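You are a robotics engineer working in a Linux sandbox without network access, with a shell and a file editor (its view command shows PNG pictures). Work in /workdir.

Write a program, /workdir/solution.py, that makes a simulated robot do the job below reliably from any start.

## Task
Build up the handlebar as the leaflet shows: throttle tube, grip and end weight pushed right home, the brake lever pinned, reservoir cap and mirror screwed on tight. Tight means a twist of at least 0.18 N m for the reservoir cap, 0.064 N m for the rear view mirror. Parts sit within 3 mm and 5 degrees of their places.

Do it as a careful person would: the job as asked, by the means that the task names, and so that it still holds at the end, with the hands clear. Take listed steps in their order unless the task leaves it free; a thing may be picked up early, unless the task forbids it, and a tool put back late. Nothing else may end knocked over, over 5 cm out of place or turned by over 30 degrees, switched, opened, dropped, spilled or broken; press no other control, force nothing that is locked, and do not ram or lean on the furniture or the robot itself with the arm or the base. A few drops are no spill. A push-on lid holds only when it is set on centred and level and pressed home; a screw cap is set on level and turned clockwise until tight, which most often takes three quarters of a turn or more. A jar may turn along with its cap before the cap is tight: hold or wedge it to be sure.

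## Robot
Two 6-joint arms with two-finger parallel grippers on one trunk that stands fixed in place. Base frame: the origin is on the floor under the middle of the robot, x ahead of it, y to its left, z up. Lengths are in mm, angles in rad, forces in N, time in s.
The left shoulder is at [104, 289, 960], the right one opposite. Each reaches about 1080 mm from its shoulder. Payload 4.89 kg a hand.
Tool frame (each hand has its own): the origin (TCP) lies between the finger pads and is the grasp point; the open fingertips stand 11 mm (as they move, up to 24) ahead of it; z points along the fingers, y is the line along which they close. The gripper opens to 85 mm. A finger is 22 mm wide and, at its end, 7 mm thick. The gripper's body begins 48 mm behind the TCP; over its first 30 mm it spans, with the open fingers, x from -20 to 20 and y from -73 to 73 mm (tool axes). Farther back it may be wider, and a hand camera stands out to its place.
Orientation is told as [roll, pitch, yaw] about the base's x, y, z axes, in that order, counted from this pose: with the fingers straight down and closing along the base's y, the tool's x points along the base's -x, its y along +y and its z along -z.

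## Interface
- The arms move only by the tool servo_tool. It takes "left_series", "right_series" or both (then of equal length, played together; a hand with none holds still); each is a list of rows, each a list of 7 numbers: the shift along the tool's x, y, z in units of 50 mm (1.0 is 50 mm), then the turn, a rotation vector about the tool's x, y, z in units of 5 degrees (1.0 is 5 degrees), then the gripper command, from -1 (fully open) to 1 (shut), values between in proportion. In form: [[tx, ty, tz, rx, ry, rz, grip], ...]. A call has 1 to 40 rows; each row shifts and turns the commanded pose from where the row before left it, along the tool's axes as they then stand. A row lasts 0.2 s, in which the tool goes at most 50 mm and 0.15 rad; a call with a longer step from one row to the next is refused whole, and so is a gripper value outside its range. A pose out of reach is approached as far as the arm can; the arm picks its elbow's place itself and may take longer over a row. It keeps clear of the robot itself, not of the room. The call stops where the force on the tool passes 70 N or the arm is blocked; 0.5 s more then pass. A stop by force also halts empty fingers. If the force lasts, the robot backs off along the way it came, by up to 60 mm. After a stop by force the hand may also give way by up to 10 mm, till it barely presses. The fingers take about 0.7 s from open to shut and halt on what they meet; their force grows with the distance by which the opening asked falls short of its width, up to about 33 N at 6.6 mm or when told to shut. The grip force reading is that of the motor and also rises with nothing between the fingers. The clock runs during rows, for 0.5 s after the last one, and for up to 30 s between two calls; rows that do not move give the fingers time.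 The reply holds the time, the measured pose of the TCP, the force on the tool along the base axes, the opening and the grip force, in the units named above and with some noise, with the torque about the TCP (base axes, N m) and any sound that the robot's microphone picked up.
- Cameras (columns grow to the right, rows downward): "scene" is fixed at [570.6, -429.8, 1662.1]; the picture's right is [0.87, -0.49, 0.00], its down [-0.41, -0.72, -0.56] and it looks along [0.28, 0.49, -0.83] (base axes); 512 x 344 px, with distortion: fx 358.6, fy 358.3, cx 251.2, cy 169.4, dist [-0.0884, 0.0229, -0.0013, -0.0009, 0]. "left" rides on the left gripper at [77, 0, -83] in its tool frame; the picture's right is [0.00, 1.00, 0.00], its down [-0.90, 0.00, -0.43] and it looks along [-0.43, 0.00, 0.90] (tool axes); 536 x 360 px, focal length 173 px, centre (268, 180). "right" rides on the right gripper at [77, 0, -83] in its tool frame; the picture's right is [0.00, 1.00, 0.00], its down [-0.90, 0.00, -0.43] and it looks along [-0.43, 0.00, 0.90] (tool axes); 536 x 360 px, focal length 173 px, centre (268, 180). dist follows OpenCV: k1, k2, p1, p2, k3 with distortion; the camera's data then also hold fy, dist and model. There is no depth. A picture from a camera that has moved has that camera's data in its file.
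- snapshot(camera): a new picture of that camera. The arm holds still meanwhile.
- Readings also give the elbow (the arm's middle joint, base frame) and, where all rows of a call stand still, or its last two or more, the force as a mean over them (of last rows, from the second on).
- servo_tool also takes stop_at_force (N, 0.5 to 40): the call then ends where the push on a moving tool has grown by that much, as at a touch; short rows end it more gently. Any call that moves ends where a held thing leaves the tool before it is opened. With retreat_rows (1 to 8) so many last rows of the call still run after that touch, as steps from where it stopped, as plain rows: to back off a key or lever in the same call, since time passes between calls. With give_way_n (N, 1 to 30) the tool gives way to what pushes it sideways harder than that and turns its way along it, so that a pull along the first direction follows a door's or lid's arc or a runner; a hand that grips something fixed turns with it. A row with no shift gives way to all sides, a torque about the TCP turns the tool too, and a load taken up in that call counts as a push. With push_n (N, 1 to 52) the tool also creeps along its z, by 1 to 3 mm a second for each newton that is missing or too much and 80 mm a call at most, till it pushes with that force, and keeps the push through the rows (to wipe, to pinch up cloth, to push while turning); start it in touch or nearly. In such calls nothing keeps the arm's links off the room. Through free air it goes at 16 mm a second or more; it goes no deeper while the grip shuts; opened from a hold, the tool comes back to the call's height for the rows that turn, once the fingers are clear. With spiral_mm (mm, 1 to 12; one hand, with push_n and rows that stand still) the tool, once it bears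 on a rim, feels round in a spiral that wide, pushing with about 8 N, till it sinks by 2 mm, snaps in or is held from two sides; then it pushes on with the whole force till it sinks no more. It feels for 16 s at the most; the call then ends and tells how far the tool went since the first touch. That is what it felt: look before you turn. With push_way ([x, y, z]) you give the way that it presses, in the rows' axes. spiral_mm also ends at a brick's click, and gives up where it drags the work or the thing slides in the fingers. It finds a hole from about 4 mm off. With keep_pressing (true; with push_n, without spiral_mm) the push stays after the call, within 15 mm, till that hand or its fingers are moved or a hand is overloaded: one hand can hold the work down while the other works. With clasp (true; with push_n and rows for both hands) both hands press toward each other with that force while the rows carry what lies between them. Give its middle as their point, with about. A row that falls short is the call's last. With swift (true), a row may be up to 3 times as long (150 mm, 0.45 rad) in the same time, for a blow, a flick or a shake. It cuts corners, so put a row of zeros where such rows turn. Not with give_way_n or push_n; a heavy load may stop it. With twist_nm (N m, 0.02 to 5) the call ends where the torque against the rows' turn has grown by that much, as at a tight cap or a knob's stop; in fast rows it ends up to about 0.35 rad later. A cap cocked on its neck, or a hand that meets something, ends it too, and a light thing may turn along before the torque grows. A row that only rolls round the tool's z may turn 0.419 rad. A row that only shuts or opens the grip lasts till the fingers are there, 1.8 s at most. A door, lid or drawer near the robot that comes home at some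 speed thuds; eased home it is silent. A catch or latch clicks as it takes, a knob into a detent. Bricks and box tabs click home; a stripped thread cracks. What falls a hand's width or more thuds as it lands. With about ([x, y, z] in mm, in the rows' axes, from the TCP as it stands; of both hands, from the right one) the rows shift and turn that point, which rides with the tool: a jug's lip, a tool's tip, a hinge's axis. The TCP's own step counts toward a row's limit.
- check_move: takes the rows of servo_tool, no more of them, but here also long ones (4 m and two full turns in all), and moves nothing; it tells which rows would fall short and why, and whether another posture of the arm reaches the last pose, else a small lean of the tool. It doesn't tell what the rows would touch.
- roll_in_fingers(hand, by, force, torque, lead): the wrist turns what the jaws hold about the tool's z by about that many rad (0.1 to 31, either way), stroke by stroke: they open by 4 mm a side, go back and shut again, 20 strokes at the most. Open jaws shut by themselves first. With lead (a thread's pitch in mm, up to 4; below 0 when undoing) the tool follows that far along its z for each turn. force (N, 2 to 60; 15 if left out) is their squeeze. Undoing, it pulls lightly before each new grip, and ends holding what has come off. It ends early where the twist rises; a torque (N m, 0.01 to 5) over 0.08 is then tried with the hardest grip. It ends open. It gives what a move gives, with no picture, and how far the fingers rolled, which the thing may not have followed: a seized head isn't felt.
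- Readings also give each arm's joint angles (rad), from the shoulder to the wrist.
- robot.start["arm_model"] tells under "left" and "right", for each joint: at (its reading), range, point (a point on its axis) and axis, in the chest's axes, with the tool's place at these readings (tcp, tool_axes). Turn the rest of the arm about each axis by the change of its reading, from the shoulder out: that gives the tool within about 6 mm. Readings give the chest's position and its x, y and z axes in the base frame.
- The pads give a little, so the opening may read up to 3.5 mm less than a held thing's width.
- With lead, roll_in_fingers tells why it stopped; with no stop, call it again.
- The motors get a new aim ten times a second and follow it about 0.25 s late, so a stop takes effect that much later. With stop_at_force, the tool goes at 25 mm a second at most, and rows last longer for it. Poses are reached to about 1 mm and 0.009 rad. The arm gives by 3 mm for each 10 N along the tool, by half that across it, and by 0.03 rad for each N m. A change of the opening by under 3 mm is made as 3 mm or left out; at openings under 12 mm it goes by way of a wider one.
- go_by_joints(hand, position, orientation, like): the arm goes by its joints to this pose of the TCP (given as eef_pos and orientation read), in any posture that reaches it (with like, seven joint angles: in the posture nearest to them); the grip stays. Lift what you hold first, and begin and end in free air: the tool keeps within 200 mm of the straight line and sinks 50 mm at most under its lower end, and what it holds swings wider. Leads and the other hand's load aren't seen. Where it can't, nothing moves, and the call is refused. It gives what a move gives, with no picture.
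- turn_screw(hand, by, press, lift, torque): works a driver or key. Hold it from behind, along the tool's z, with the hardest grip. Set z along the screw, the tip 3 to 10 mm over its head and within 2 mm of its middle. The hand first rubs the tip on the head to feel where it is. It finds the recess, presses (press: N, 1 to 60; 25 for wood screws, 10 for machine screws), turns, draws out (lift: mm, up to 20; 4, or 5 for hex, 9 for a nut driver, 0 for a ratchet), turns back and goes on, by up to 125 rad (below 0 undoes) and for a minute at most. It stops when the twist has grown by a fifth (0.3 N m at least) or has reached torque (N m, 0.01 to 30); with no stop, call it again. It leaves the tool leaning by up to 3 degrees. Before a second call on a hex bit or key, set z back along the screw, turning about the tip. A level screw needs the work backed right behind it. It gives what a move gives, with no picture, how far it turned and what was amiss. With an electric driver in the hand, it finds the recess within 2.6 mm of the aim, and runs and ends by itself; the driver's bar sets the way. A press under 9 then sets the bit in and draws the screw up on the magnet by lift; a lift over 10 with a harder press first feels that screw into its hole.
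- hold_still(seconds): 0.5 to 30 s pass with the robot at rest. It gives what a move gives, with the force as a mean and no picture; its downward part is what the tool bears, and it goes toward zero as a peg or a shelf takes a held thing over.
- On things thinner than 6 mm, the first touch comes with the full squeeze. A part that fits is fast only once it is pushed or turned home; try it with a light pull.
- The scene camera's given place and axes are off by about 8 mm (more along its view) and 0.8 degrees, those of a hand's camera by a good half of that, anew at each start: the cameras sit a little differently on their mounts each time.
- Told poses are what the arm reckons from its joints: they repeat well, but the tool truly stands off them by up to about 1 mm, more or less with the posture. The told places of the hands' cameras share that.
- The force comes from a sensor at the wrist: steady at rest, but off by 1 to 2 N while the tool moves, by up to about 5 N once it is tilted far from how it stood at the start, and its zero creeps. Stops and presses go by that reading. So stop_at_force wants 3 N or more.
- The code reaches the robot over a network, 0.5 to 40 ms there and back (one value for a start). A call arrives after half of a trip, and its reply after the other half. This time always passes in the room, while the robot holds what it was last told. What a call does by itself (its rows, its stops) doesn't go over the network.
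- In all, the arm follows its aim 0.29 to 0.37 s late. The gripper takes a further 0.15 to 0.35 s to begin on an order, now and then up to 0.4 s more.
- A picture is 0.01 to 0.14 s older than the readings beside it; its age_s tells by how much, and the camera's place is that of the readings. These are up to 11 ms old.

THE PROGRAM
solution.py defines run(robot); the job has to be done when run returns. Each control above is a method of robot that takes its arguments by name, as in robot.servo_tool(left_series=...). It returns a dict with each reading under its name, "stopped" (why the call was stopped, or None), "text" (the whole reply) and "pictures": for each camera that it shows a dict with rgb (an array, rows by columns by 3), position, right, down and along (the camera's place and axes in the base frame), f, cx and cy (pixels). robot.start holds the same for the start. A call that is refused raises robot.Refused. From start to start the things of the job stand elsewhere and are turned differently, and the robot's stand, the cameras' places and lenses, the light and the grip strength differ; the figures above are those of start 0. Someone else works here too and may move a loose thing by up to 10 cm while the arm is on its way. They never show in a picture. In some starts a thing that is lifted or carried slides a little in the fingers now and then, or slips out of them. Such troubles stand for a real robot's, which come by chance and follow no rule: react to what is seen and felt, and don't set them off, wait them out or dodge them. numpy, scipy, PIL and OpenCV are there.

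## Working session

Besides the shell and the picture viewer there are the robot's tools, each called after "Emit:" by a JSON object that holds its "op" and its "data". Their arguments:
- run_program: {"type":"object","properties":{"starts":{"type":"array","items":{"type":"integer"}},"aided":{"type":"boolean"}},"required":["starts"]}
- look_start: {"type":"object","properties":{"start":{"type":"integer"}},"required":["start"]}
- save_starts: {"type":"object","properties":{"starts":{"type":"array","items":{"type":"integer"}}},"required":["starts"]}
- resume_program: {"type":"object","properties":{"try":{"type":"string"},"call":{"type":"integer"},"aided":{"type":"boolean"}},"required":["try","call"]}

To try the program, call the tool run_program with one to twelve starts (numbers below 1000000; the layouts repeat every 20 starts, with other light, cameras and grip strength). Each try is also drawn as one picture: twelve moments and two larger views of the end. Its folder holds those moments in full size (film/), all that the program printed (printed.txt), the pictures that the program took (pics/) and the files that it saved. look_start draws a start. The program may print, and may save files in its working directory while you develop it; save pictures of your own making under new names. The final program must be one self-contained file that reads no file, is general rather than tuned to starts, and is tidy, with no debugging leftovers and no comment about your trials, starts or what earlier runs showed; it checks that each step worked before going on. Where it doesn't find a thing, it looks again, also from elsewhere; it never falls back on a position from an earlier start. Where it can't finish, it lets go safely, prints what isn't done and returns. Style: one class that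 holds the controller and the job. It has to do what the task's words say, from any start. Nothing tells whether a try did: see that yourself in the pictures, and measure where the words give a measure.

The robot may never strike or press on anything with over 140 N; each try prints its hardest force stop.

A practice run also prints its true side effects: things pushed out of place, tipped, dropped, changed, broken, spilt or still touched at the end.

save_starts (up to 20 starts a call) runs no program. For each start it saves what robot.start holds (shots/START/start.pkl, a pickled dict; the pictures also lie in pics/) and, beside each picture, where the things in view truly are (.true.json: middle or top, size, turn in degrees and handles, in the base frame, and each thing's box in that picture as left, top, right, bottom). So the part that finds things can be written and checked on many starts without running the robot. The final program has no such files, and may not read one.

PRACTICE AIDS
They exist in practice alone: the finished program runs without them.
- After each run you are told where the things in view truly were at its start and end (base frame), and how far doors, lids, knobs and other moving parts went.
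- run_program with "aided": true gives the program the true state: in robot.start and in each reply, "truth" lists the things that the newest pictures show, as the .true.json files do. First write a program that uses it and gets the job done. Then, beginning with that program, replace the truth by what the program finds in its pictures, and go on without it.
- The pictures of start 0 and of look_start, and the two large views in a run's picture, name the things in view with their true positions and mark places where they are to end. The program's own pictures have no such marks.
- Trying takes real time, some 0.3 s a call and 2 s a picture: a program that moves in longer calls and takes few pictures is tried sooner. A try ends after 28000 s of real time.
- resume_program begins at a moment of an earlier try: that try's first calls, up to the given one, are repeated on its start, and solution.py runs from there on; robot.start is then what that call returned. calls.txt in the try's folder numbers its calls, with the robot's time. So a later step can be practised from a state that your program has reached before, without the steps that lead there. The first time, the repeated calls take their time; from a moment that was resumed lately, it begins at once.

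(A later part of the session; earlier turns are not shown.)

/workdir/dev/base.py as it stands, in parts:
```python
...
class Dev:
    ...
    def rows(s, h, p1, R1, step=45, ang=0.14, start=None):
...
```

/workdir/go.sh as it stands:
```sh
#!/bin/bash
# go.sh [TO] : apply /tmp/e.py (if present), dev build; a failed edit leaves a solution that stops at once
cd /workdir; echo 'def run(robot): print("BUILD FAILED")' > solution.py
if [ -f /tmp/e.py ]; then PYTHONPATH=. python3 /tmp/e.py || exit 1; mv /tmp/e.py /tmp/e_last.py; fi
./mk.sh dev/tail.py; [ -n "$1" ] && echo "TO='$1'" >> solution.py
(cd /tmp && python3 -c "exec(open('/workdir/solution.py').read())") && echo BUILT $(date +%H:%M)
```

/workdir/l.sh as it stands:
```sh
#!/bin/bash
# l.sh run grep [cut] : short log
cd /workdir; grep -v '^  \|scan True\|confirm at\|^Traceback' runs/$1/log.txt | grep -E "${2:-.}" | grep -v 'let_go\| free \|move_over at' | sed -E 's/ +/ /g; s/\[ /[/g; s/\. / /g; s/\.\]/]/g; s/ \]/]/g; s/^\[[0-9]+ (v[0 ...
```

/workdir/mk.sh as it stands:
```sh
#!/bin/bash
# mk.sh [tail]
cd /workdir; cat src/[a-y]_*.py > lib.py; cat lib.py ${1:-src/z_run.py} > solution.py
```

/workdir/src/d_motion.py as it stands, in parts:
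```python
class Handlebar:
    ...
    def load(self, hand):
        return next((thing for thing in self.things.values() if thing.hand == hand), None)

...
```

View /workdir/runs/071_start104/film.png

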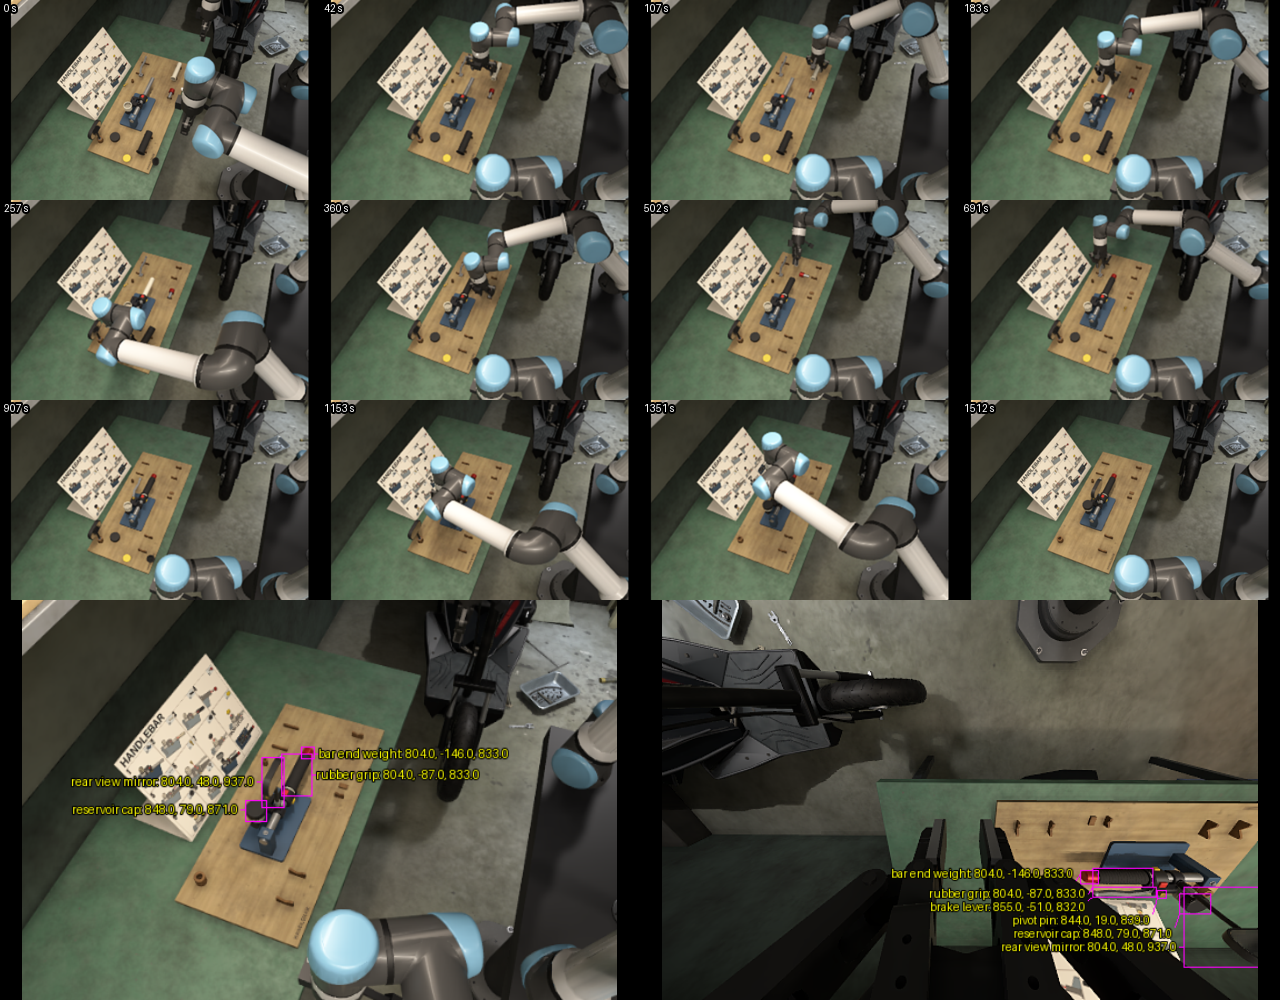

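```bash
cd /workdir; cp solution.py final_v1.py; ls runs/071_start104; ls runs/071_start104/pics | wc -l; ls runs/071_start104/pics | head -6; head -3 runs/071_start104/calls.txt; grep -vc "snapshot\|servo_tool$" runs/071_start104/calls.txt; grep -v "snapshot\|servo_tool$" runs/071_start104/calls.txt | cut -c1-150 | head -20; df -h /workdir | tail -1
```

```text
calls.txt
film
film.png
pics
printed.txt
solution.py
472
000_left.json
000_left.png
000_right.json
000_right.png
000_scene.json
000_scene.png
1 2.3 s servo_tool
2 4.5 s servo_tool
3 4.5 s snapshot
2
572 1153.4 s roll_in_fingers
573 1195.2 s roll_in_fingers
/dev/vda        252G   15G   67G  19% /
```

```bash
cd /workdir; cat > t54.py <<'EOF'
import sys,glob,json,cv2,numpy as np
run=sys.argv[1]; back=int(sys.argv[2]); ims=[]
for d in sorted(glob.glob(f'runs/{run}_start*')):
    f=sorted(glob.glob(d+'/pics/*.png'))[-back]; im=cv2.imread(f); im=(255*(im/255)**.7).astype(np.uint8)
    im=im[20:340,68:468].copy(); cv2.putText(im,d.split('start')[1],(4,18),0,.6,(0,255,255),2); ims.append(im)
while len(ims)%4: ims.append(ims[0]*0)
cv2.imwrite('v/a.png',np.vstack([np.hstack(ims[i:i+4]) for i in range(0,len(ims),4)]))
EOF
python3 t54.py 071 3; cat runs/071_start100/pics/010_*.json | head -30; ls runs/071_start100/film
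```

```text
00_0s.png
01_42s.png
02_96s.png
03_140s.png
04_208s.png
05_270s.png
06_386s.png
07_484s.png
08_667s.png
09_956s.png
10_1063s.png
11_1196s.pngcat: 'runs/071_start100/pics/010_*.json': No such file or directory
```

View /workdir/v/a.png

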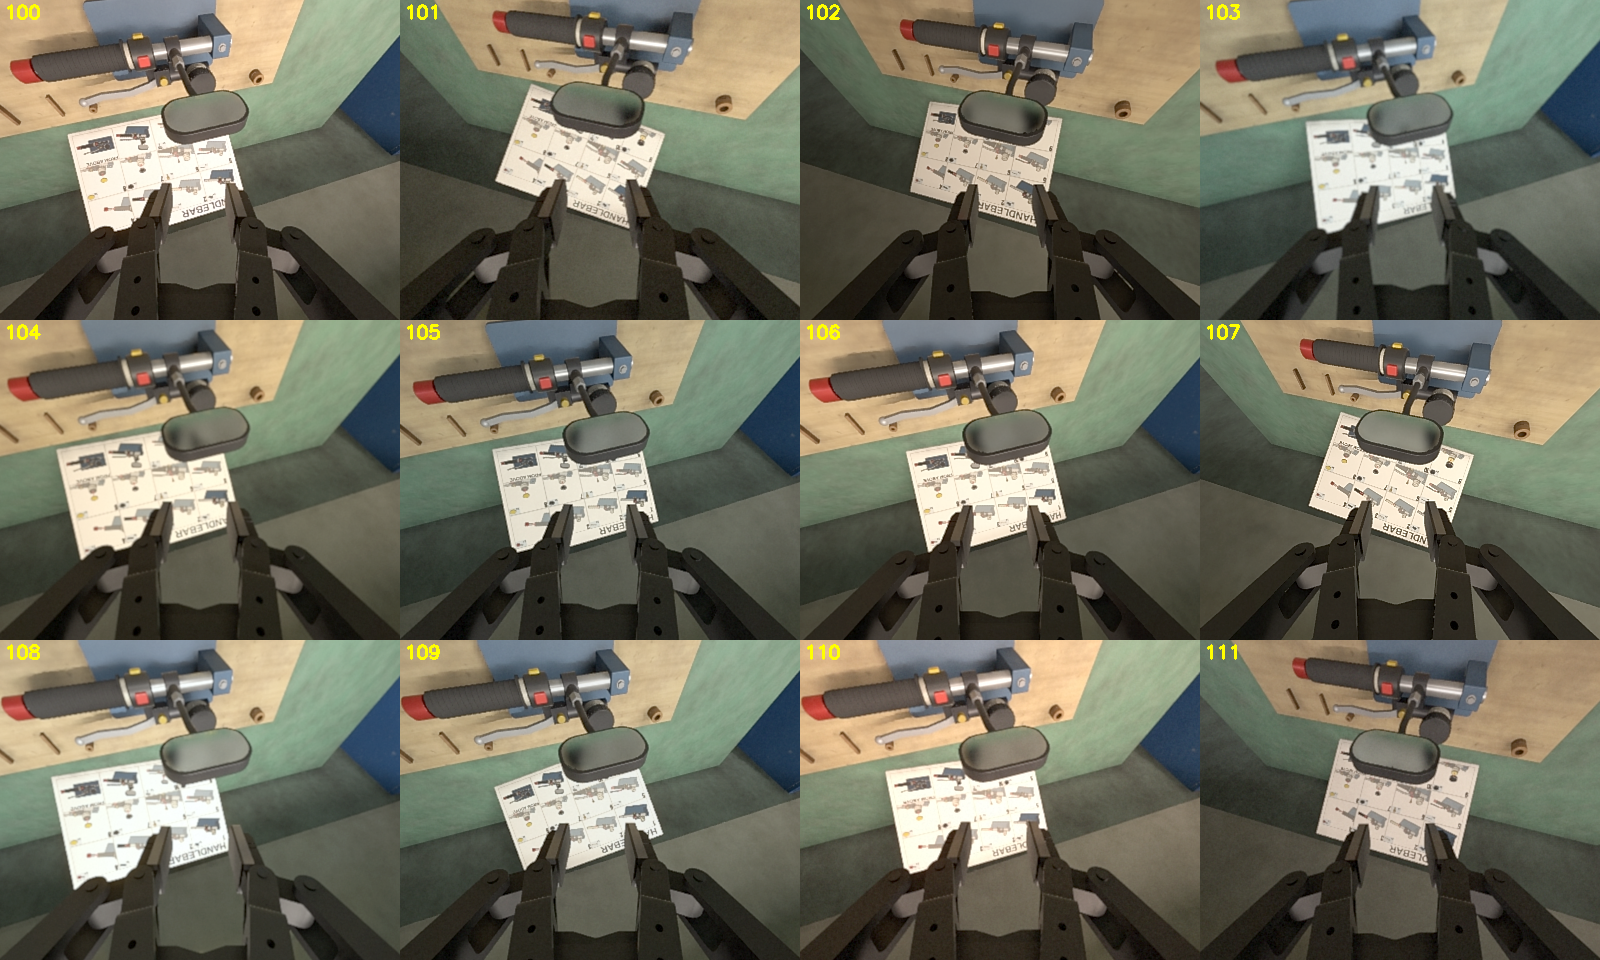

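```bash
cd /workdir; ls runs/071_start100/pics | sed -n '7,12p' | tr '\n' ' '; cat runs/071_start100/pics/$(ls runs/071_start100/pics | grep json | sed -n 20p) | tr -d ' \n' | cut -c1-500; echo; cat > t55.py <<'EOF'
import sys,glob,json,cv2,numpy as np
Y0={2:-130,7:-130,11:-130,18:-130,19:-130,1:-80,16:-80,0:70,17:170}
run=sys.argv[1]; ims=[]
for d in sorted(glob.glob(f'runs/{run}_start*')):
    n=int(d.split('start')[1]); R=np.array([847,Y0.get(n%20,-30)+110,868.]); rows=[]
    for f in sorted(glob.glob(d+'/pics/*.json')):
        c=json.load(open(f))
        if 'scene' in f: continue
        p=R-c['position']; z=p@c['along']
        if z<20: continue
        u=np.array([p@c['right'],p@c['down']])/z*172.8+(268,180)
        if np.linalg.norm(p)<200 and p[2]/np.linalg.norm(p)<-.9 and abs(u-(268,180)).max()<45: rows.append((f,u,z))
    crops=[]
    for f,u,z in rows:
        im=cv2.imread(f[:-4]+'png'); r=32*172.8/z; M=np.array([[50/r,0,50-u[0]*50/r],[0,50/r,50-u[1]*50/r]])
        crops.append((255*(cv2.warpAffine(im,M,(100,100),flags=cv2.INTER_CUBIC)/255)**.6).astype(np.uint8))
    crops=crops[-12:]; crops=[crops[0]*0]*(12-len(crops))+crops
    row=np.hstack(crops); cv2.putText(row,str(n),(2,14),0,.5,(0,255,255),1); ims.append(row)
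cv2.imwrite('v/a.png',np.vstack(ims))
EOF
python3 t55.py 071
```

```text
003_left.json 003_left.png 007_right.json 007_right.png 012_left.json 012_left.png {"position":[709.2,-114.3,886.7],"right":[1.0,0.0021,0.0051],"down":[-0.0003,-0.9029,0.4298],"along":[0.0055,-0.4298,-0.9029],"f":172.8,"cx":268.0,"cy":180.0,"age_s":0.067}
```

View /workdir/v/a.png

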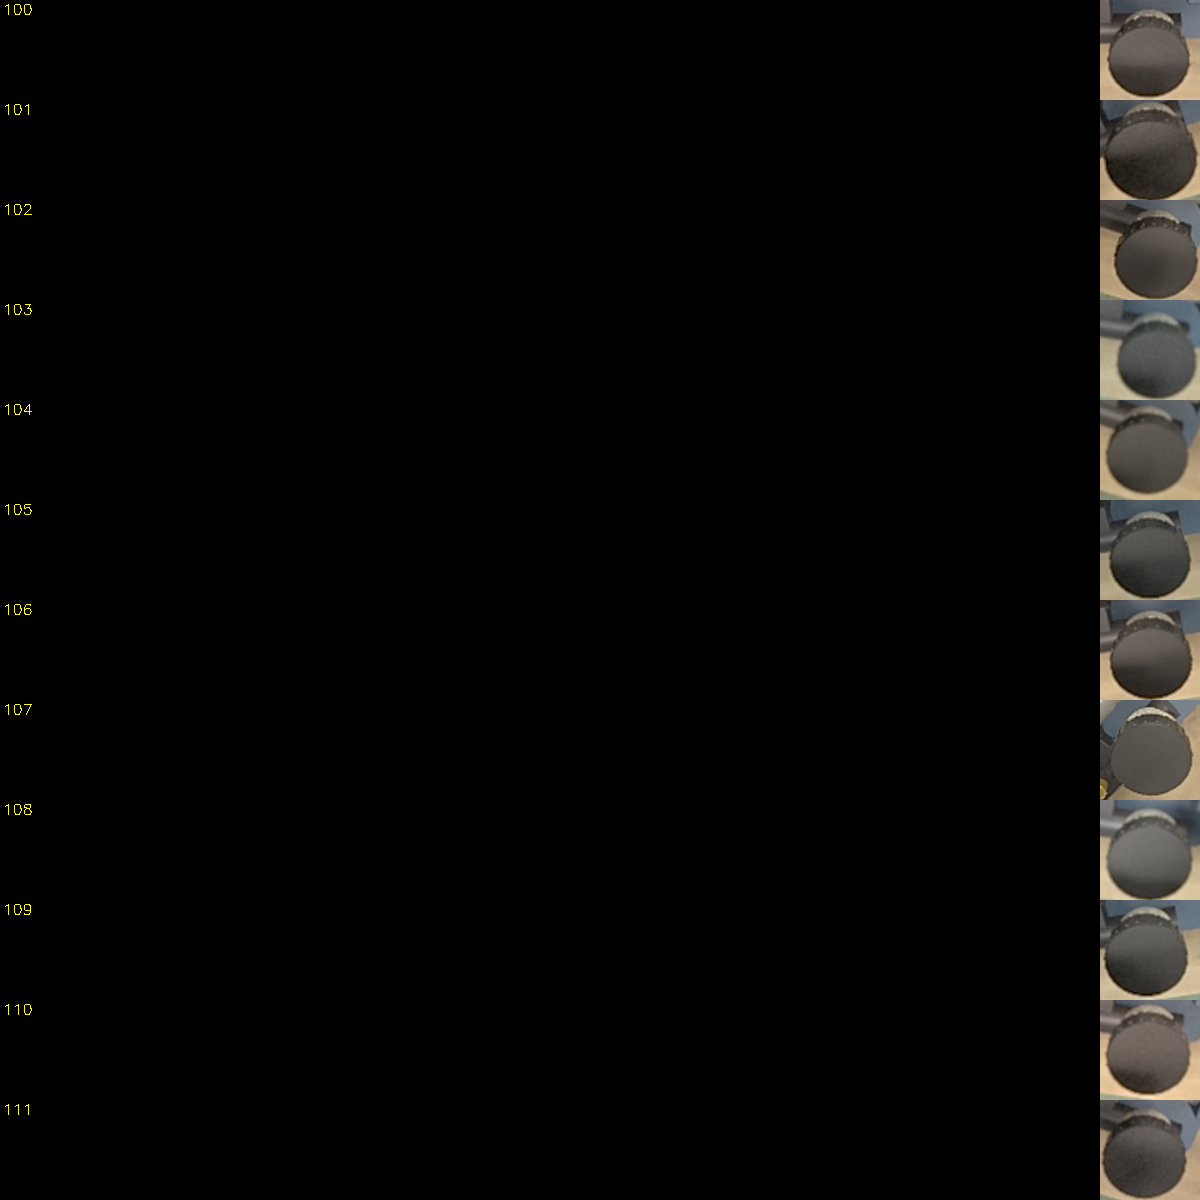

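```bash
cd /workdir; sed -i 's/np.linalg.norm(p)<200 and p\[2\]\/np.linalg.norm(p)<-.9 and abs(u-(268,180)).max()<45/135<np.linalg.norm(p)<185 and p[2]\/np.linalg.norm(p)<-.55 and abs(u-(268,180)).max()<40/; s/crops\[-12:\]/crops[-16:]/; s/(12-len/(16-len/' t55.py; python3 t55.py 071
```

```text
(no output)
```

View /workdir/v/a.png

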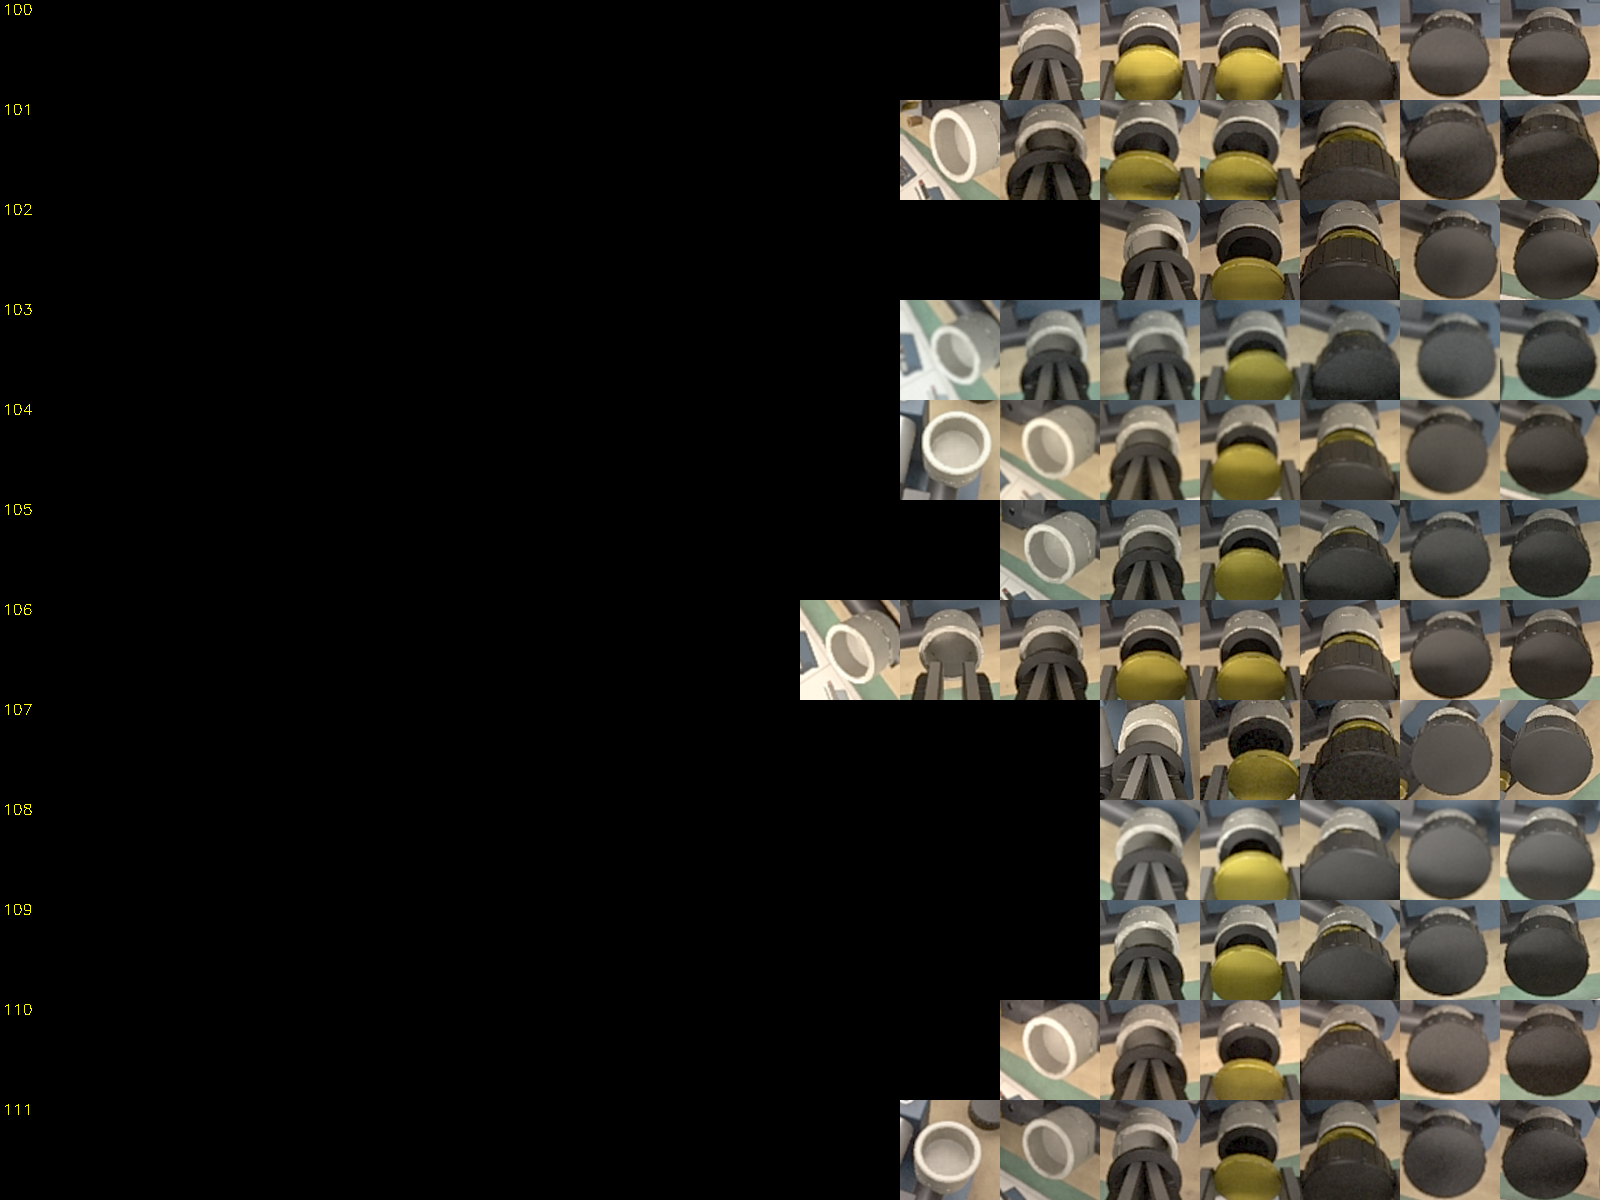

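```bash
cd /workdir; ./go.sh
```

```text
BUILT 10:44
```

Emit:
{"op": "run_program", "data": {"starts": [112,113,114,115,116,117,118,119,104,120,122,125], "aided": true}}

```text
start 112: the program ran to its end; ended at 1120 s after 474 calls; force stops 0; side effects: none; picture: runs/072_start112/film.png
truly, at the start (base frame, mm): throttle tube middle [709.0, -288.0, 782.0], turned -33.0 degrees; rubber grip middle [709.0, 200.0, 786.0], turned -122.0 degrees; bar end weight middle [689.0, -126.0, 776.0], turned -92.0 degrees; brake lever middle [911.0, -265.0, 770.0], turned -90.0 degrees; pivot pin middle [950.0, -163.0, 760.0], turned -166.0 degrees; rubber diaphragm middle [785.0, 346.0, 748.0], turned 13.0 degrees; diaphragm plate middle [886.0, 343.0, 748.0], turned 7.0 degrees; reservoir cap middle [869.0, 195.0, 763.0], turned -90.0 degrees; rear view mirror middle [929.0, 265.0, 835.0], turned -90.0 degrees; handlebar middle [819.0, -4.0, 812.0], turned -90.0 degrees
truly, at the end (base frame, mm): rubber grip middle [804.0, -86.0, 833.0], turned 131.0 degrees; bar end weight middle [804.0, -145.0, 833.0], turned 90.0 degrees; brake lever middle [855.0, -50.0, 832.0], turned -91.0 degrees; pivot pin middle [844.0, 20.0, 839.0], turned -157.0 degrees; reservoir cap middle [848.0, 79.0, 871.0], turned -90.0 degrees; rear view mirror middle [804.0, 48.0, 937.0], turned -90.0 degrees

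start 113: the program ran to its end; ended at 1274 s after 560 calls; force stops 0; side effects: none; picture: runs/072_start113/film.png
truly, at the start (base frame, mm): throttle tube middle [709.0, -288.0, 782.0], turned -39.0 degrees; rubber grip middle [709.0, 200.0, 786.0], turned -119.0 degrees; bar end weight middle [689.0, -126.0, 776.0], turned -93.0 degrees; brake lever middle [911.0, -265.0, 770.0], turned -90.0 degrees; pivot pin middle [967.0, -87.0, 760.0], turned 180.0 degrees; rubber diaphragm middle [950.0, 130.0, 760.0], turned 30.0 degrees; diaphragm plate middle [744.0, 322.0, 759.0], turned 129.0 degrees; reservoir cap middle [869.0, 195.0, 763.0], turned -90.0 degrees; rear view mirror middle [929.0, 265.0, 835.0], turned -90.0 degrees
truly, at the end (base frame, mm): rubber grip middle [803.0, -85.0, 833.0], turned 180.0 degrees; bar end weight middle [803.0, -144.0, 833.0], turned 90.0 degrees; brake lever middle [854.0, -50.0, 832.0], turned -90.0 degrees; pivot pin middle [843.0, 20.0, 839.0], turned 157.0 degrees; reservoir cap middle [847.0, 80.0, 871.0], turned -90.0 degrees; rear view mirror middle [803.0, 49.0, 937.0], turned -90.0 degrees

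start 114: the program ran to its end; ended at 1112 s after 465 calls; force stops 0; side effects: none; picture: runs/072_start114/film.png
truly, at the start (base frame, mm): throttle tube middle [709.0, -288.0, 782.0], turned -33.0 degrees; rubber grip middle [709.0, 200.0, 786.0], turned -121.0 degrees; bar end weight middle [689.0, -126.0, 776.0], turned -92.0 degrees; brake lever middle [911.0, -265.0, 770.0], turned -90.0 degrees; pivot pin middle [950.0, -63.0, 760.0], turned 12.0 degrees; rubber diaphragm middle [867.0, 338.0, 755.0], turned -45.0 degrees; diaphragm plate middle [780.0, 216.0, 759.0], turned -144.0 degrees; reservoir cap middle [869.0, 195.0, 763.0], turned -90.0 degrees; rear view mirror middle [929.0, 265.0, 835.0], turned -90.0 degrees
truly, at the end (base frame, mm): rubber grip middle [804.0, -86.0, 833.0], turned 180.0 degrees; bar end weight middle [804.0, -145.0, 833.0], turned 90.0 degrees; brake lever middle [854.0, -51.0, 832.0], turned -90.0 degrees; pivot pin middle [843.0, 20.0, 839.0], turned 146.0 degrees; reservoir cap middle [847.0, 79.0, 871.0], turned -130.0 degrees; rear view mirror middle [803.0, 48.0, 937.0], turned -90.0 degrees

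start 115: the program ran to its end; ended at 1114 s after 467 calls; force stops 0; side effects: none; picture: runs/072_start115/film.png
truly, at the start (base frame, mm): throttle tube middle [709.0, -288.0, 782.0], turned -39.0 degrees; rubber grip middle [709.0, 200.0, 786.0], turned -120.0 degrees; bar end weight middle [689.0, -126.0, 776.0], turned -93.0 degrees; brake lever middle [911.0, -265.0, 770.0], turned -90.0 degrees; pivot pin middle [964.0, -163.0, 760.0], turned -32.0 degrees; rubber diaphragm middle [795.0, 246.0, 760.0], turned -82.0 degrees; diaphragm plate middle [724.0, 327.0, 759.0], turned 160.0 degrees; reservoir cap middle [869.0, 195.0, 763.0], turned -90.0 degrees; rear view mirror middle [929.0, 265.0, 835.0], turned -90.0 degrees; handlebar middle [819.0, -4.0, 812.0], turned -90.0 degrees; handlebar board middle [804.0, -30.0, 761.0], turned -90.0 degrees
truly, at the end (base frame, mm): rubber grip middle [803.0, -86.0, 833.0], turned 131.0 degrees; bar end weight middle [803.0, -145.0, 833.0], turned 90.0 degrees; brake lever middle [854.0, -50.0, 832.0], turned -90.0 degrees; pivot pin middle [843.0, 20.0, 839.0], turned 144.0 degrees; reservoir cap middle [847.0, 80.0, 871.0], turned -130.0 degrees; rear view mirror middle [803.0, 49.0, 937.0], turned -90.0 degrees

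start 116: the program ran to its end; ended at 1372 s after 622 calls; force stops 0; side effects: none; picture: runs/072_start116/film.png
truly, at the start (base frame, mm): throttle tube middle [709.0, -338.0, 782.0], turned -33.0 degrees; rubber grip middle [709.0, 150.0, 786.0], turned -122.0 degrees; bar end weight middle [689.0, -176.0, 776.0], turned -92.0 degrees; brake lever middle [911.0, -315.0, 770.0], turned -90.0 degrees; pivot pin middle [913.0, -107.0, 760.0], turned 40.0 degrees; rubber diaphragm middle [694.0, 274.0, 760.0], turned 112.0 degrees; diaphragm plate middle [774.0, 293.0, 748.0], turned -168.0 degrees; reservoir cap middle [869.0, 145.0, 763.0], turned -90.0 degrees; rear view mirror middle [929.0, 215.0, 835.0], turned -90.0 degrees
truly, at the end (base frame, mm): rubber grip middle [804.0, -136.0, 833.0], turned 172.0 degrees; bar end weight middle [804.0, -195.0, 833.0], turned 90.0 degrees; brake lever middle [854.0, -100.0, 832.0], turned -91.0 degrees; pivot pin middle [844.0, -30.0, 839.0], turned 99.0 degrees; reservoir cap middle [848.0, 30.0, 871.0], turned -117.0 degrees; rear view mirror middle [804.0, -1.0, 937.0], turned -89.0 degrees
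Trying anew: the pin does not go in.

start 117: the program ran to its end; ended at 1427 s after 595 calls; force stops 0; side effects: none; picture: runs/072_start117/film.png
truly, at the start (base frame, mm): throttle tube middle [709.0, -88.0, 782.0], turned -39.0 degrees; rubber grip middle [709.0, 400.0, 786.0], turned -119.0 degrees; bar end weight middle [689.0, 74.0, 776.0], turned -93.0 degrees; brake lever middle [911.0, -65.0, 770.0], turned -90.0 degrees; pivot pin middle [962.0, 12.0, 760.0], turned 13.0 degrees; rubber diaphragm middle [858.0, 494.0, 760.0], turned -73.0 degrees; diaphragm plate middle [932.0, 330.0, 759.0], turned 178.0 degrees; reservoir cap middle [842.0, 380.0, 763.0], turned 90.0 degrees; rear view mirror middle [929.0, 465.0, 835.0], turned -90.0 degrees
truly, at the end (base frame, mm): rubber grip middle [804.0, 114.0, 833.0], turned 174.0 degrees; bar end weight middle [804.0, 55.0, 833.0], turned 90.0 degrees; brake lever middle [855.0, 150.0, 832.0], turned -90.0 degrees; pivot pin middle [844.0, 220.0, 839.0], turned 48.0 degrees; reservoir cap middle [849.0, 280.0, 871.0], turned 30.0 degrees; rear view mirror middle [805.0, 249.0, 937.0], turned -90.0 degrees
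Trying anew: the pin is no longer where it was seen.
Trying anew: the pin is no longer where it was seen.

start 118: the program ran to its end; ended at 1200 s after 503 calls; force stops 0; side effects: none; picture: runs/072_start118/film.png
truly, at the start (base frame, mm): throttle tube middle [709.0, -387.0, 782.0], turned -33.0 degrees; rubber grip middle [709.0, 101.0, 786.0], turned -121.0 degrees; bar end weight middle [689.0, -226.0, 776.0], turned -92.0 degrees; brake lever middle [911.0, -365.0, 770.0], turned -90.0 degrees; pivot pin middle [913.0, -178.0, 760.0], turned -59.0 degrees; rubber diaphragm middle [945.0, 71.0, 760.0], turned 172.0 degrees; diaphragm plate middle [631.0, 153.0, 753.0], turned -163.0 degrees; reservoir cap middle [869.0, 95.0, 763.0], turned -90.0 degrees; rear view mirror middle [929.0, 165.0, 835.0], turned -90.0 degrees
truly, at the end (base frame, mm): rubber grip middle [803.0, -184.0, 833.0], turned 49.0 degrees; bar end weight middle [803.0, -243.0, 833.0], turned 90.0 degrees; brake lever middle [854.0, -149.0, 832.0], turned -91.0 degrees; pivot pin middle [843.0, -79.0, 839.0], turned -33.0 degrees; reservoir cap middle [847.0, -19.0, 871.0], turned -119.0 degrees; rear view mirror middle [803.0, -50.0, 937.0], turned -90.0 degrees

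start 119: the program ran to its end; ended at 1300 s after 546 calls; force stops 0; side effects: none; picture: runs/072_start119/film.png
truly, at the start (base frame, mm): throttle tube middle [709.0, -388.0, 782.0], turned -40.0 degrees; rubber grip middle [709.0, 100.0, 786.0], turned -120.0 degrees; bar end weight middle [689.0, -226.0, 776.0], turned -93.0 degrees; brake lever middle [911.0, -365.0, 770.0], turned -90.0 degrees; pivot pin middle [921.0, -174.0, 760.0], turned -30.0 degrees; rubber diaphragm middle [644.0, 53.0, 760.0], turned -52.0 degrees; diaphragm plate middle [865.0, 219.0, 759.0], turned -20.0 degrees; reservoir cap middle [872.0, 114.0, 763.0], turned 12.0 degrees; rear view mirror middle [929.0, 165.0, 835.0], turned -90.0 degrees; handlebar board middle [804.0, -130.0, 761.0], turned -90.0 degrees; handlebar middle [819.0, -104.0, 812.0], turned -90.0 degrees
truly, at the end (base frame, mm): rubber grip middle [801.0, -186.0, 833.0], turned 49.0 degrees; bar end weight middle [801.0, -245.0, 833.0], turned 90.0 degrees; brake lever middle [852.0, -151.0, 832.0], turned -91.0 degrees; pivot pin middle [841.0, -80.0, 839.0], turned -170.0 degrees; reservoir cap middle [846.0, -21.0, 871.0], turned -13.0 degrees; rear view mirror middle [802.0, -52.0, 937.0], turned -90.0 degrees
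Trying anew: the pin is not in the right hand.
Trying anew: the right hand did not get where it was sent (stopped in row 12 (right hand): the held thing left the tool; the commanded pose is now the measured one).

start 104: the program ran to its end; ended at 1253 s after 542 calls; force stops 0; side effects: none; picture: runs/072_start104/film.png
truly, at the start (base frame, mm): throttle tube middle [709.0, -288.0, 782.0], turned -34.0 degrees; rubber grip middle [709.0, 200.0, 786.0], turned -122.0 degrees; bar end weight middle [689.0, -126.0, 776.0], turned -92.0 degrees; brake lever middle [911.0, -265.0, 770.0], turned -90.0 degrees; pivot pin middle [957.0, -104.0, 760.0], turned 149.0 degrees; rubber diaphragm middle [632.0, 263.0, 755.0], turned -83.0 degrees; diaphragm plate middle [765.0, 299.0, 759.0], turned 94.0 degrees; reservoir cap middle [867.0, 219.0, 763.0], turned 4.0 degrees; rear view mirror middle [929.0, 265.0, 835.0], turned -90.0 degrees
truly, at the end (base frame, mm): rubber grip middle [804.0, -87.0, 833.0], turned 178.0 degrees; bar end weight middle [804.0, -146.0, 833.0], turned 90.0 degrees; brake lever middle [855.0, -51.0, 832.0], turned -90.0 degrees; pivot pin middle [843.0, 19.0, 839.0], turned 151.0 degrees; reservoir cap middle [848.0, 78.0, 871.0], turned -23.0 degrees; rear view mirror middle [804.0, 47.0, 937.0], turned -90.0 degrees
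Trying anew: the diaphragm is not in the left hand.

start 120: the program ran to its end; ended at 1164 s after 463 calls; force stops 0; side effects: none; picture: runs/072_start120/film.png
truly, at the start (base frame, mm): throttle tube middle [709.0, -187.0, 782.0], turned -39.0 degrees; rubber grip middle [709.0, 301.0, 786.0], turned -119.0 degrees; bar end weight middle [689.0, -26.0, 776.0], turned -93.0 degrees; brake lever middle [911.0, -165.0, 770.0], turned -90.0 degrees; pivot pin middle [974.0, 21.0, 756.0], turned 57.0 degrees; rubber diaphragm middle [915.0, 468.0, 746.0], turned -140.0 degrees; diaphragm plate middle [793.0, 416.0, 759.0], turned -26.0 degrees; reservoir cap middle [835.0, 324.0, 763.0], turned -99.0 degrees; rear view mirror middle [929.0, 365.0, 835.0], turned -90.0 degrees; handlebar middle [819.0, 96.0, 812.0], turned -90.0 degrees
truly, at the end (base frame, mm): rubber grip middle [803.0, 14.0, 833.0], turned 180.0 degrees; bar end weight middle [803.0, -45.0, 833.0], turned 90.0 degrees; brake lever middle [854.0, 50.0, 832.0], turned -90.0 degrees; pivot pin middle [843.0, 120.0, 839.0], turned 43.0 degrees; reservoir cap middle [847.0, 180.0, 871.0], turned -129.0 degrees; rear view mirror middle [803.0, 149.0, 937.0], turned -90.0 degrees

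start 122: the program ran to its end; ended at 1090 s after 441 calls; force stops 0; side effects: none; picture: runs/072_start122/film.png
truly, at the start (base frame, mm): throttle tube middle [709.0, -387.0, 782.0], turned -38.0 degrees; rubber grip middle [709.0, 101.0, 786.0], turned -120.0 degrees; bar end weight middle [689.0, -226.0, 776.0], turned -92.0 degrees; brake lever middle [911.0, -365.0, 770.0], turned -90.0 degrees; pivot pin middle [972.0, -292.0, 756.0], turned -57.0 degrees; rubber diaphragm middle [792.0, 83.0, 760.0], turned 144.0 degrees; diaphragm plate middle [802.0, 273.0, 745.0], turned -21.0 degrees; reservoir cap middle [870.0, 125.0, 763.0], turned -131.0 degrees; rear view mirror middle [929.0, 165.0, 835.0], turned -90.0 degrees
truly, at the end (base frame, mm): rubber grip middle [803.0, -185.0, 833.0], turned 51.0 degrees; bar end weight middle [803.0, -244.0, 833.0], turned 90.0 degrees; brake lever middle [854.0, -150.0, 832.0], turned -90.0 degrees; pivot pin middle [843.0, -79.0, 839.0], turned -46.0 degrees; reservoir cap middle [847.0, -20.0, 871.0], turned -152.0 degrees; rear view mirror middle [803.0, -51.0, 937.0], turned -90.0 degrees

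start 125: the program ran to its end; ended at 1132 s after 484 calls; force stops 0; side effects: none; picture: runs/072_start125/film.png
truly, at the start (base frame, mm): throttle tube middle [709.0, -288.0, 782.0], turned -39.0 degrees; rubber grip middle [709.0, 200.0, 786.0], turned -120.0 degrees; bar end weight middle [689.0, -126.0, 776.0], turned -93.0 degrees; brake lever middle [911.0, -265.0, 770.0], turned -90.0 degrees; pivot pin middle [962.0, -107.0, 760.0], turned 85.0 degrees; rubber diaphragm middle [937.0, 175.0, 760.0], turned 76.0 degrees; diaphragm plate middle [714.0, 325.0, 759.0], turned 153.0 degrees; reservoir cap middle [853.0, 209.0, 763.0], turned -169.0 degrees; rear view mirror middle [929.0, 265.0, 835.0], turned -90.0 degrees; handlebar middle [819.0, -4.0, 812.0], turned -90.0 degrees
truly, at the end (base frame, mm): rubber grip middle [804.0, -85.0, 833.0], turned 82.0 degrees; bar end weight middle [804.0, -144.0, 833.0], turned 90.0 degrees; brake lever middle [855.0, -49.0, 832.0], turned -90.0 degrees; pivot pin middle [843.0, 21.0, 839.0], turned -4.0 degrees; reservoir cap middle [847.0, 80.0, 871.0], turned -140.0 degrees; rear view mirror middle [803.0, 49.0, 937.0], turned -90.0 degrees
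Trying anew: the plate is no longer where it was seen.
```

```bash
cd /workdir; cp final_v1.py solution.py; ./l.sh 072_start116 ' pin | lever ' 135 | head -70
```

```text
v59 pin locate at [109 -26.2 6.3] tilt 86 s.68/34,.56/52,.48/49 ERR [0.3 -0 0] tilt 90
v61 pin push False at [108.8 -26.4 6.5] tilt 87 s.69/33,.59/51,.48/48,.68/36,.45/50
v62 pin take off [58.2 -65.2 -63.1] 86.5 s.71/33,.58/55,.49/51,.72/36,.45/50,.45/50 r w12.8 F[-0.3 -0.8 3.2]
v63 pin hold off [58 -64.1 -24.7] 86.4 s.72/37 r w12.8 F[1.1 -0.3 -0.2] ERR [0.3 0.5 -0.3] tilt 88
v63 pin push True off [-155.4 29.9 -61.4] 89.9 s.72/37 r w12.8 F[0.6 -0.6 0.9]
v63 pin move_over True at [-115.2 64.9 6.9] tilt 90 s.72/37
v66 pin locate at [-114.9 65.9 5.7] tilt 77 s.66/49,.58/50,.74/46 ERR [0.4 0 0.5] tilt 80
v69 lever locate at [107.2 -235.7 16.7] tilt 0 s.70/166,.60/180,.65/158 ERR [0.5 -0.5 0.4] tilt 0
v72 lever take at [107 -236.2 16.7] tilt 0 s.70/168,.59/180,.63/161,.77/190,.74/208,.72/207 r w10.8 F[-0.1 0.1 -0.1]
v73 lever hold at [106.9 -237 55.7] tilt 0 s.67/139 r w10.8 F[0.2 0.1 -0.9] ERR [1.2 -1.8 -0.6] tilt 0
v75 lever hold off [1.5 -29 10.5] 0.5 s.69/143,.53/34 r w10.8 F[0.3 0.1 -1.1] ERR [1 -0.4 -0.4] tilt 0
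v75 lever line_up off [1.6 -30.2 11.7] 0.2 s.69/143,.53/34 r w10.8 F[0.7 0.2 -0.7]
v75 lever push True off [1.8 -30.1 -1] 0.2 s.69/143,.53/34 r w10.8 F[0.6 -0.2 0.3]
v75 lever push True off [1.1 -1.4 -1.1] 0.2 s.69/143,.53/34 r w10.8 F[0 -1.4 -0.3]
v75 lever push True off [1.2 -1.4 -1] 0.3 s.69/143,.53/34 r w10.8 F[0.5 -1.3 -0.6]
v75 lever push True off [-0.4 -1.3 -0.9] 0.4 s.69/143,.53/34 r w10.8 F[1.2 -0.6 -0.4]
v75 lever seat_lever True off [-0.4 -1.3 -0.9] 0.4 s.69/143,.53/34 r w10.8 F[1.2 -0.6 -0.4]
v78 lever locate off [0.3 -0.2 0.6] 1.8 s.54/141,.61/156,.59/150 ERR [0.9 0.1 0.3] tilt 2
== lever cpu 9
v81 pin locate at [-114.9 65.9 5.8] tilt 77 s.72/49,.57/51,.74/46 ERR [0.4 0.1 0.5] tilt 80
v84 pin take at [-115 65.9 6.2] tilt 78 s.71/49,.55/50,.71/45,.70/22,.62/29,.63/28 r w12.8 F[-1.6 -0.6 0]
v85 pin hold off [-155.2 30.2 -28] 78.2 s.76/28 r w12.8 F[-1.6 -0.2 -0.9] ERR [-0 0.5 2.1] tilt 73
v87 pin hold off [0.1 -0.1 30.8] 0.4 s.09/27,.69/46 r w12.8 F[-1.9 -0.2 -0.5] ERR [1.1 -0.6 0.2] tilt 6
v87 pin line_up off [0.3 0.1 32] 0.2 s.09/27,.69/46 r w12.8 F[-1.9 -0.5 -0.8]
v87 pin push True off [0.2 0.1 20] 0.3 s.09/27,.69/46 r w12.8 F[-2.1 -0.4 0.4]
v87 pin push True off [0.6 1.8 20.2] 0.3 s.09/27,.69/46 r w12.8 F[-1.7 -0.1 1]
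v87 pin push True off [-1 0.3 20.2] 0.3 s.09/27,.69/46 r w12.8 F[-1.6 0.1 0.4]
v87 pin push True off [-0.8 0.3 20] 0.3 s.09/27,.69/46 r w12.8 F[-1.7 -0.4 0.8]
v87 pin push True off [0.8 -0.9 19.6] 0.2 s.09/27,.69/46 r w12.8 F[-1.8 -0.2 -1.3]
v87 pin push True off [1.3 -1 18.9] 0.1 s.09/27,.69/46 r w12.8 F[-2.1 -0.6 -0.2]
v87 pin push True off [3.1 -0.4 20] 0.3 s.09/27,.69/46 r w12.8 F[-1.7 -0.1 0.2]
v87 pin push True off [1.1 1.4 20.4] 0.3 s.09/27,.69/46 r w12.8 F[-1.6 -0.7 0.1]
v87 pin push True off [-0.9 -0.4 20.1] 0.3 s.09/27,.69/46 r w12.8 F[-1.7 -0.1 0.4]
v87 pin push True off [0.6 -2.6 18.6] 0.4 s.09/27,.69/46 r w12.8 F[-1.8 -0.3 -0.7]
v87 pin push True off [2.3 -2.6 19.2] 0.4 s.09/27,.69/46 r w12.8 F[-2.5 -0.2 -0.3]
v87 pin push True off [3.7 0.1 20] 0.6 s.09/27,.69/46 r w12.8 F[-1.6 0.2 0.3]
v87 pin feed False off [3.7 0.1 20] 0.6 s.09/27,.69/46 r w12.8 F[-1.6 0.2 0.3]
v89 pin hold off [1 0 31.8] 0.2 s.09/27,.72/46 r w12.8 F[-1.7 -0.1 -1.1] ERR [-0.1 -0.4 -0.1] tilt 5
v89 pin line_up off [-1.1 0.2 32] 0.2 s.09/27,.72/46 r w12.8 F[-1.6 -0.4 -1.1]
v89 pin push True off [-0.1 0.1 20.1] 0.2 s.09/27,.72/46 r w12.8 F[-1.9 -0.8 1]
v89 pin push True off [-0.3 0.4 19.9] 0.2 s.09/27,.72/46 r w12.8 F[-1.6 -0.3 0.4]
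v89 pin push True off [-1.1 1.2 20.3] 0.2 s.09/27,.72/46 r w12.8 F[-1.7 -0.4 0.1]
v89 pin push True off [-1 -1.2 20.1] 0.2 s.09/27,.72/46 r w12.8 F[-1.5 -0.4 0.3]
v89 pin push True off [-0.2 -0.7 20.2] 0.2 s.09/27,.72/46 r w12.8 F[-1.7 -0.5 0.6]
v89 pin push True off [1 -1.8 18.8] 0.2 s.09/27,.72/46 r w12.8 F[-1.9 -0.6 -0.7]
v89 pin push True off [2.3 -1.4 19.4] 0.3 s.09/27,.72/46 r w12.8 F[-2.3 -0.6 -0.3]
v89 pin push True off [1.6 0.4 20] 0.2 s.09/27,.72/46 r w12.8 F[-1.5 -0.4 0]
v89 pin push True off [-1 -1.2 20.2] 0.2 s.09/27,.72/46 r w12.8 F[-1.3 -0.3 0.3]
v89 pin push True off [0.2 -3.3 19.5] 0.1 s.09/27,.72/46 r w12.8 F[-1.9 -0.5 -1]
v89 pin push True off [2.1 -3.4 18.8] 0.1 s.09/27,.72/46 r w12.8 F[-2 -0.3 -0.8]
v89 pin push True off [3.1 -0.9 20.2] 0.5 s.09/27,.72/46 r w12.8 F[-1.6 -0.4 0.7]
v89 pin feed False off [3.1 -0.9 20.2] 0.5 s.09/27,.72/46 r w12.8 F[-1.6 -0.4 0.7]
v91 pin hold off [-0.5 0.5 32.1] 0.1 s.11/27,.70/46 r w12.8 F[-1.7 -0.2 -1.2] ERR [0.3 -1.2 -1.3] tilt 9
v91 pin line_up off [0.2 -0.7 32.4] 0.1 s.11/27,.70/46 r w12.8 F[-1.7 -0.1 -1.4]
v91 pin push True off [0.2 -0.6 20.4] 0.2 s.11/27,.70/46 r w12.8 F[-2.1 -0.5 0.2]
v91 pin push True off [-0.4 1.1 20.4] 0.1 s.11/27,.70/46 r w12.8 F[-1.8 -0.1 0.5]
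v91 pin push True off [-1.3 -0.4 20.4] 0.1 s.11/27,.70/46 r w12.8 F[-1.5 -0.3 0.2]
v91 pin push True off [-0.8 -1.3 20.5] 0.1 s.11/27,.70/46 r w12.8 F[-1.6 -0.5 0]
v91 pin push True off [0.7 -2.1 20] 0.2 s.11/27,.70/46 r w12.8 F[-1.6 -0.6 0.1]
v91 pin push True off [1.8 -1.5 20.3] 0.1 s.11/27,.70/46 r w12.8 F[-1.7 -0.7 0.6]
v91 pin push True off [1.9 -0 20.4] 0.1 s.11/27,.70/46 r w12.8 F[-2 0.2 0.6]
v91 pin push True off [-0.2 1.3 20.5] 0.1 s.11/27,.70/46 r w12.8 F[-1.4 -0.3 0.1]
v91 pin push True off [-2.1 -0.5 20.3] 0.1 s.11/27,.70/46 r w12.8 F[-1.4 -0.5 0.2]
v91 pin push True off [-0.8 -2.3 20.4] 0.2 s.11/27,.70/46 r w12.8 F[-1.1 -0.1 0]
v91 pin push True off [1.2 -2.8 18.9] 0.1 s.11/27,.70/46 r w12.8 F[-1.6 -1.2 -0.7]
v91 pin push True off [2.9 -2.7 19.4] 0.1 s.11/27,.70/46 r w12.8 F[-2.8 -0.7 -0.2]
v91 pin feed False off [2.9 -2.7 19.4] 0.1 s.11/27,.70/46 r w12.8 F[-2.8 -0.7 -0.2]
v91 pin push True off [-155 27.6 -59.6] 89.5 s.11/27,.70/46 r w12.8 F[-1.8 -0.8 -1]
v94 pin locate at [-115.3 60.4 6.7] tilt 90 s.74/51,.75/47,.57/47 ERR [0 0.5 0.4] tilt 90
v97 lever locate off [1.2 0.3 -0.9] 1.6 s.53/138,.58/152,.58/147 ERR [1.3 0.7 -0.7] tilt 2
```

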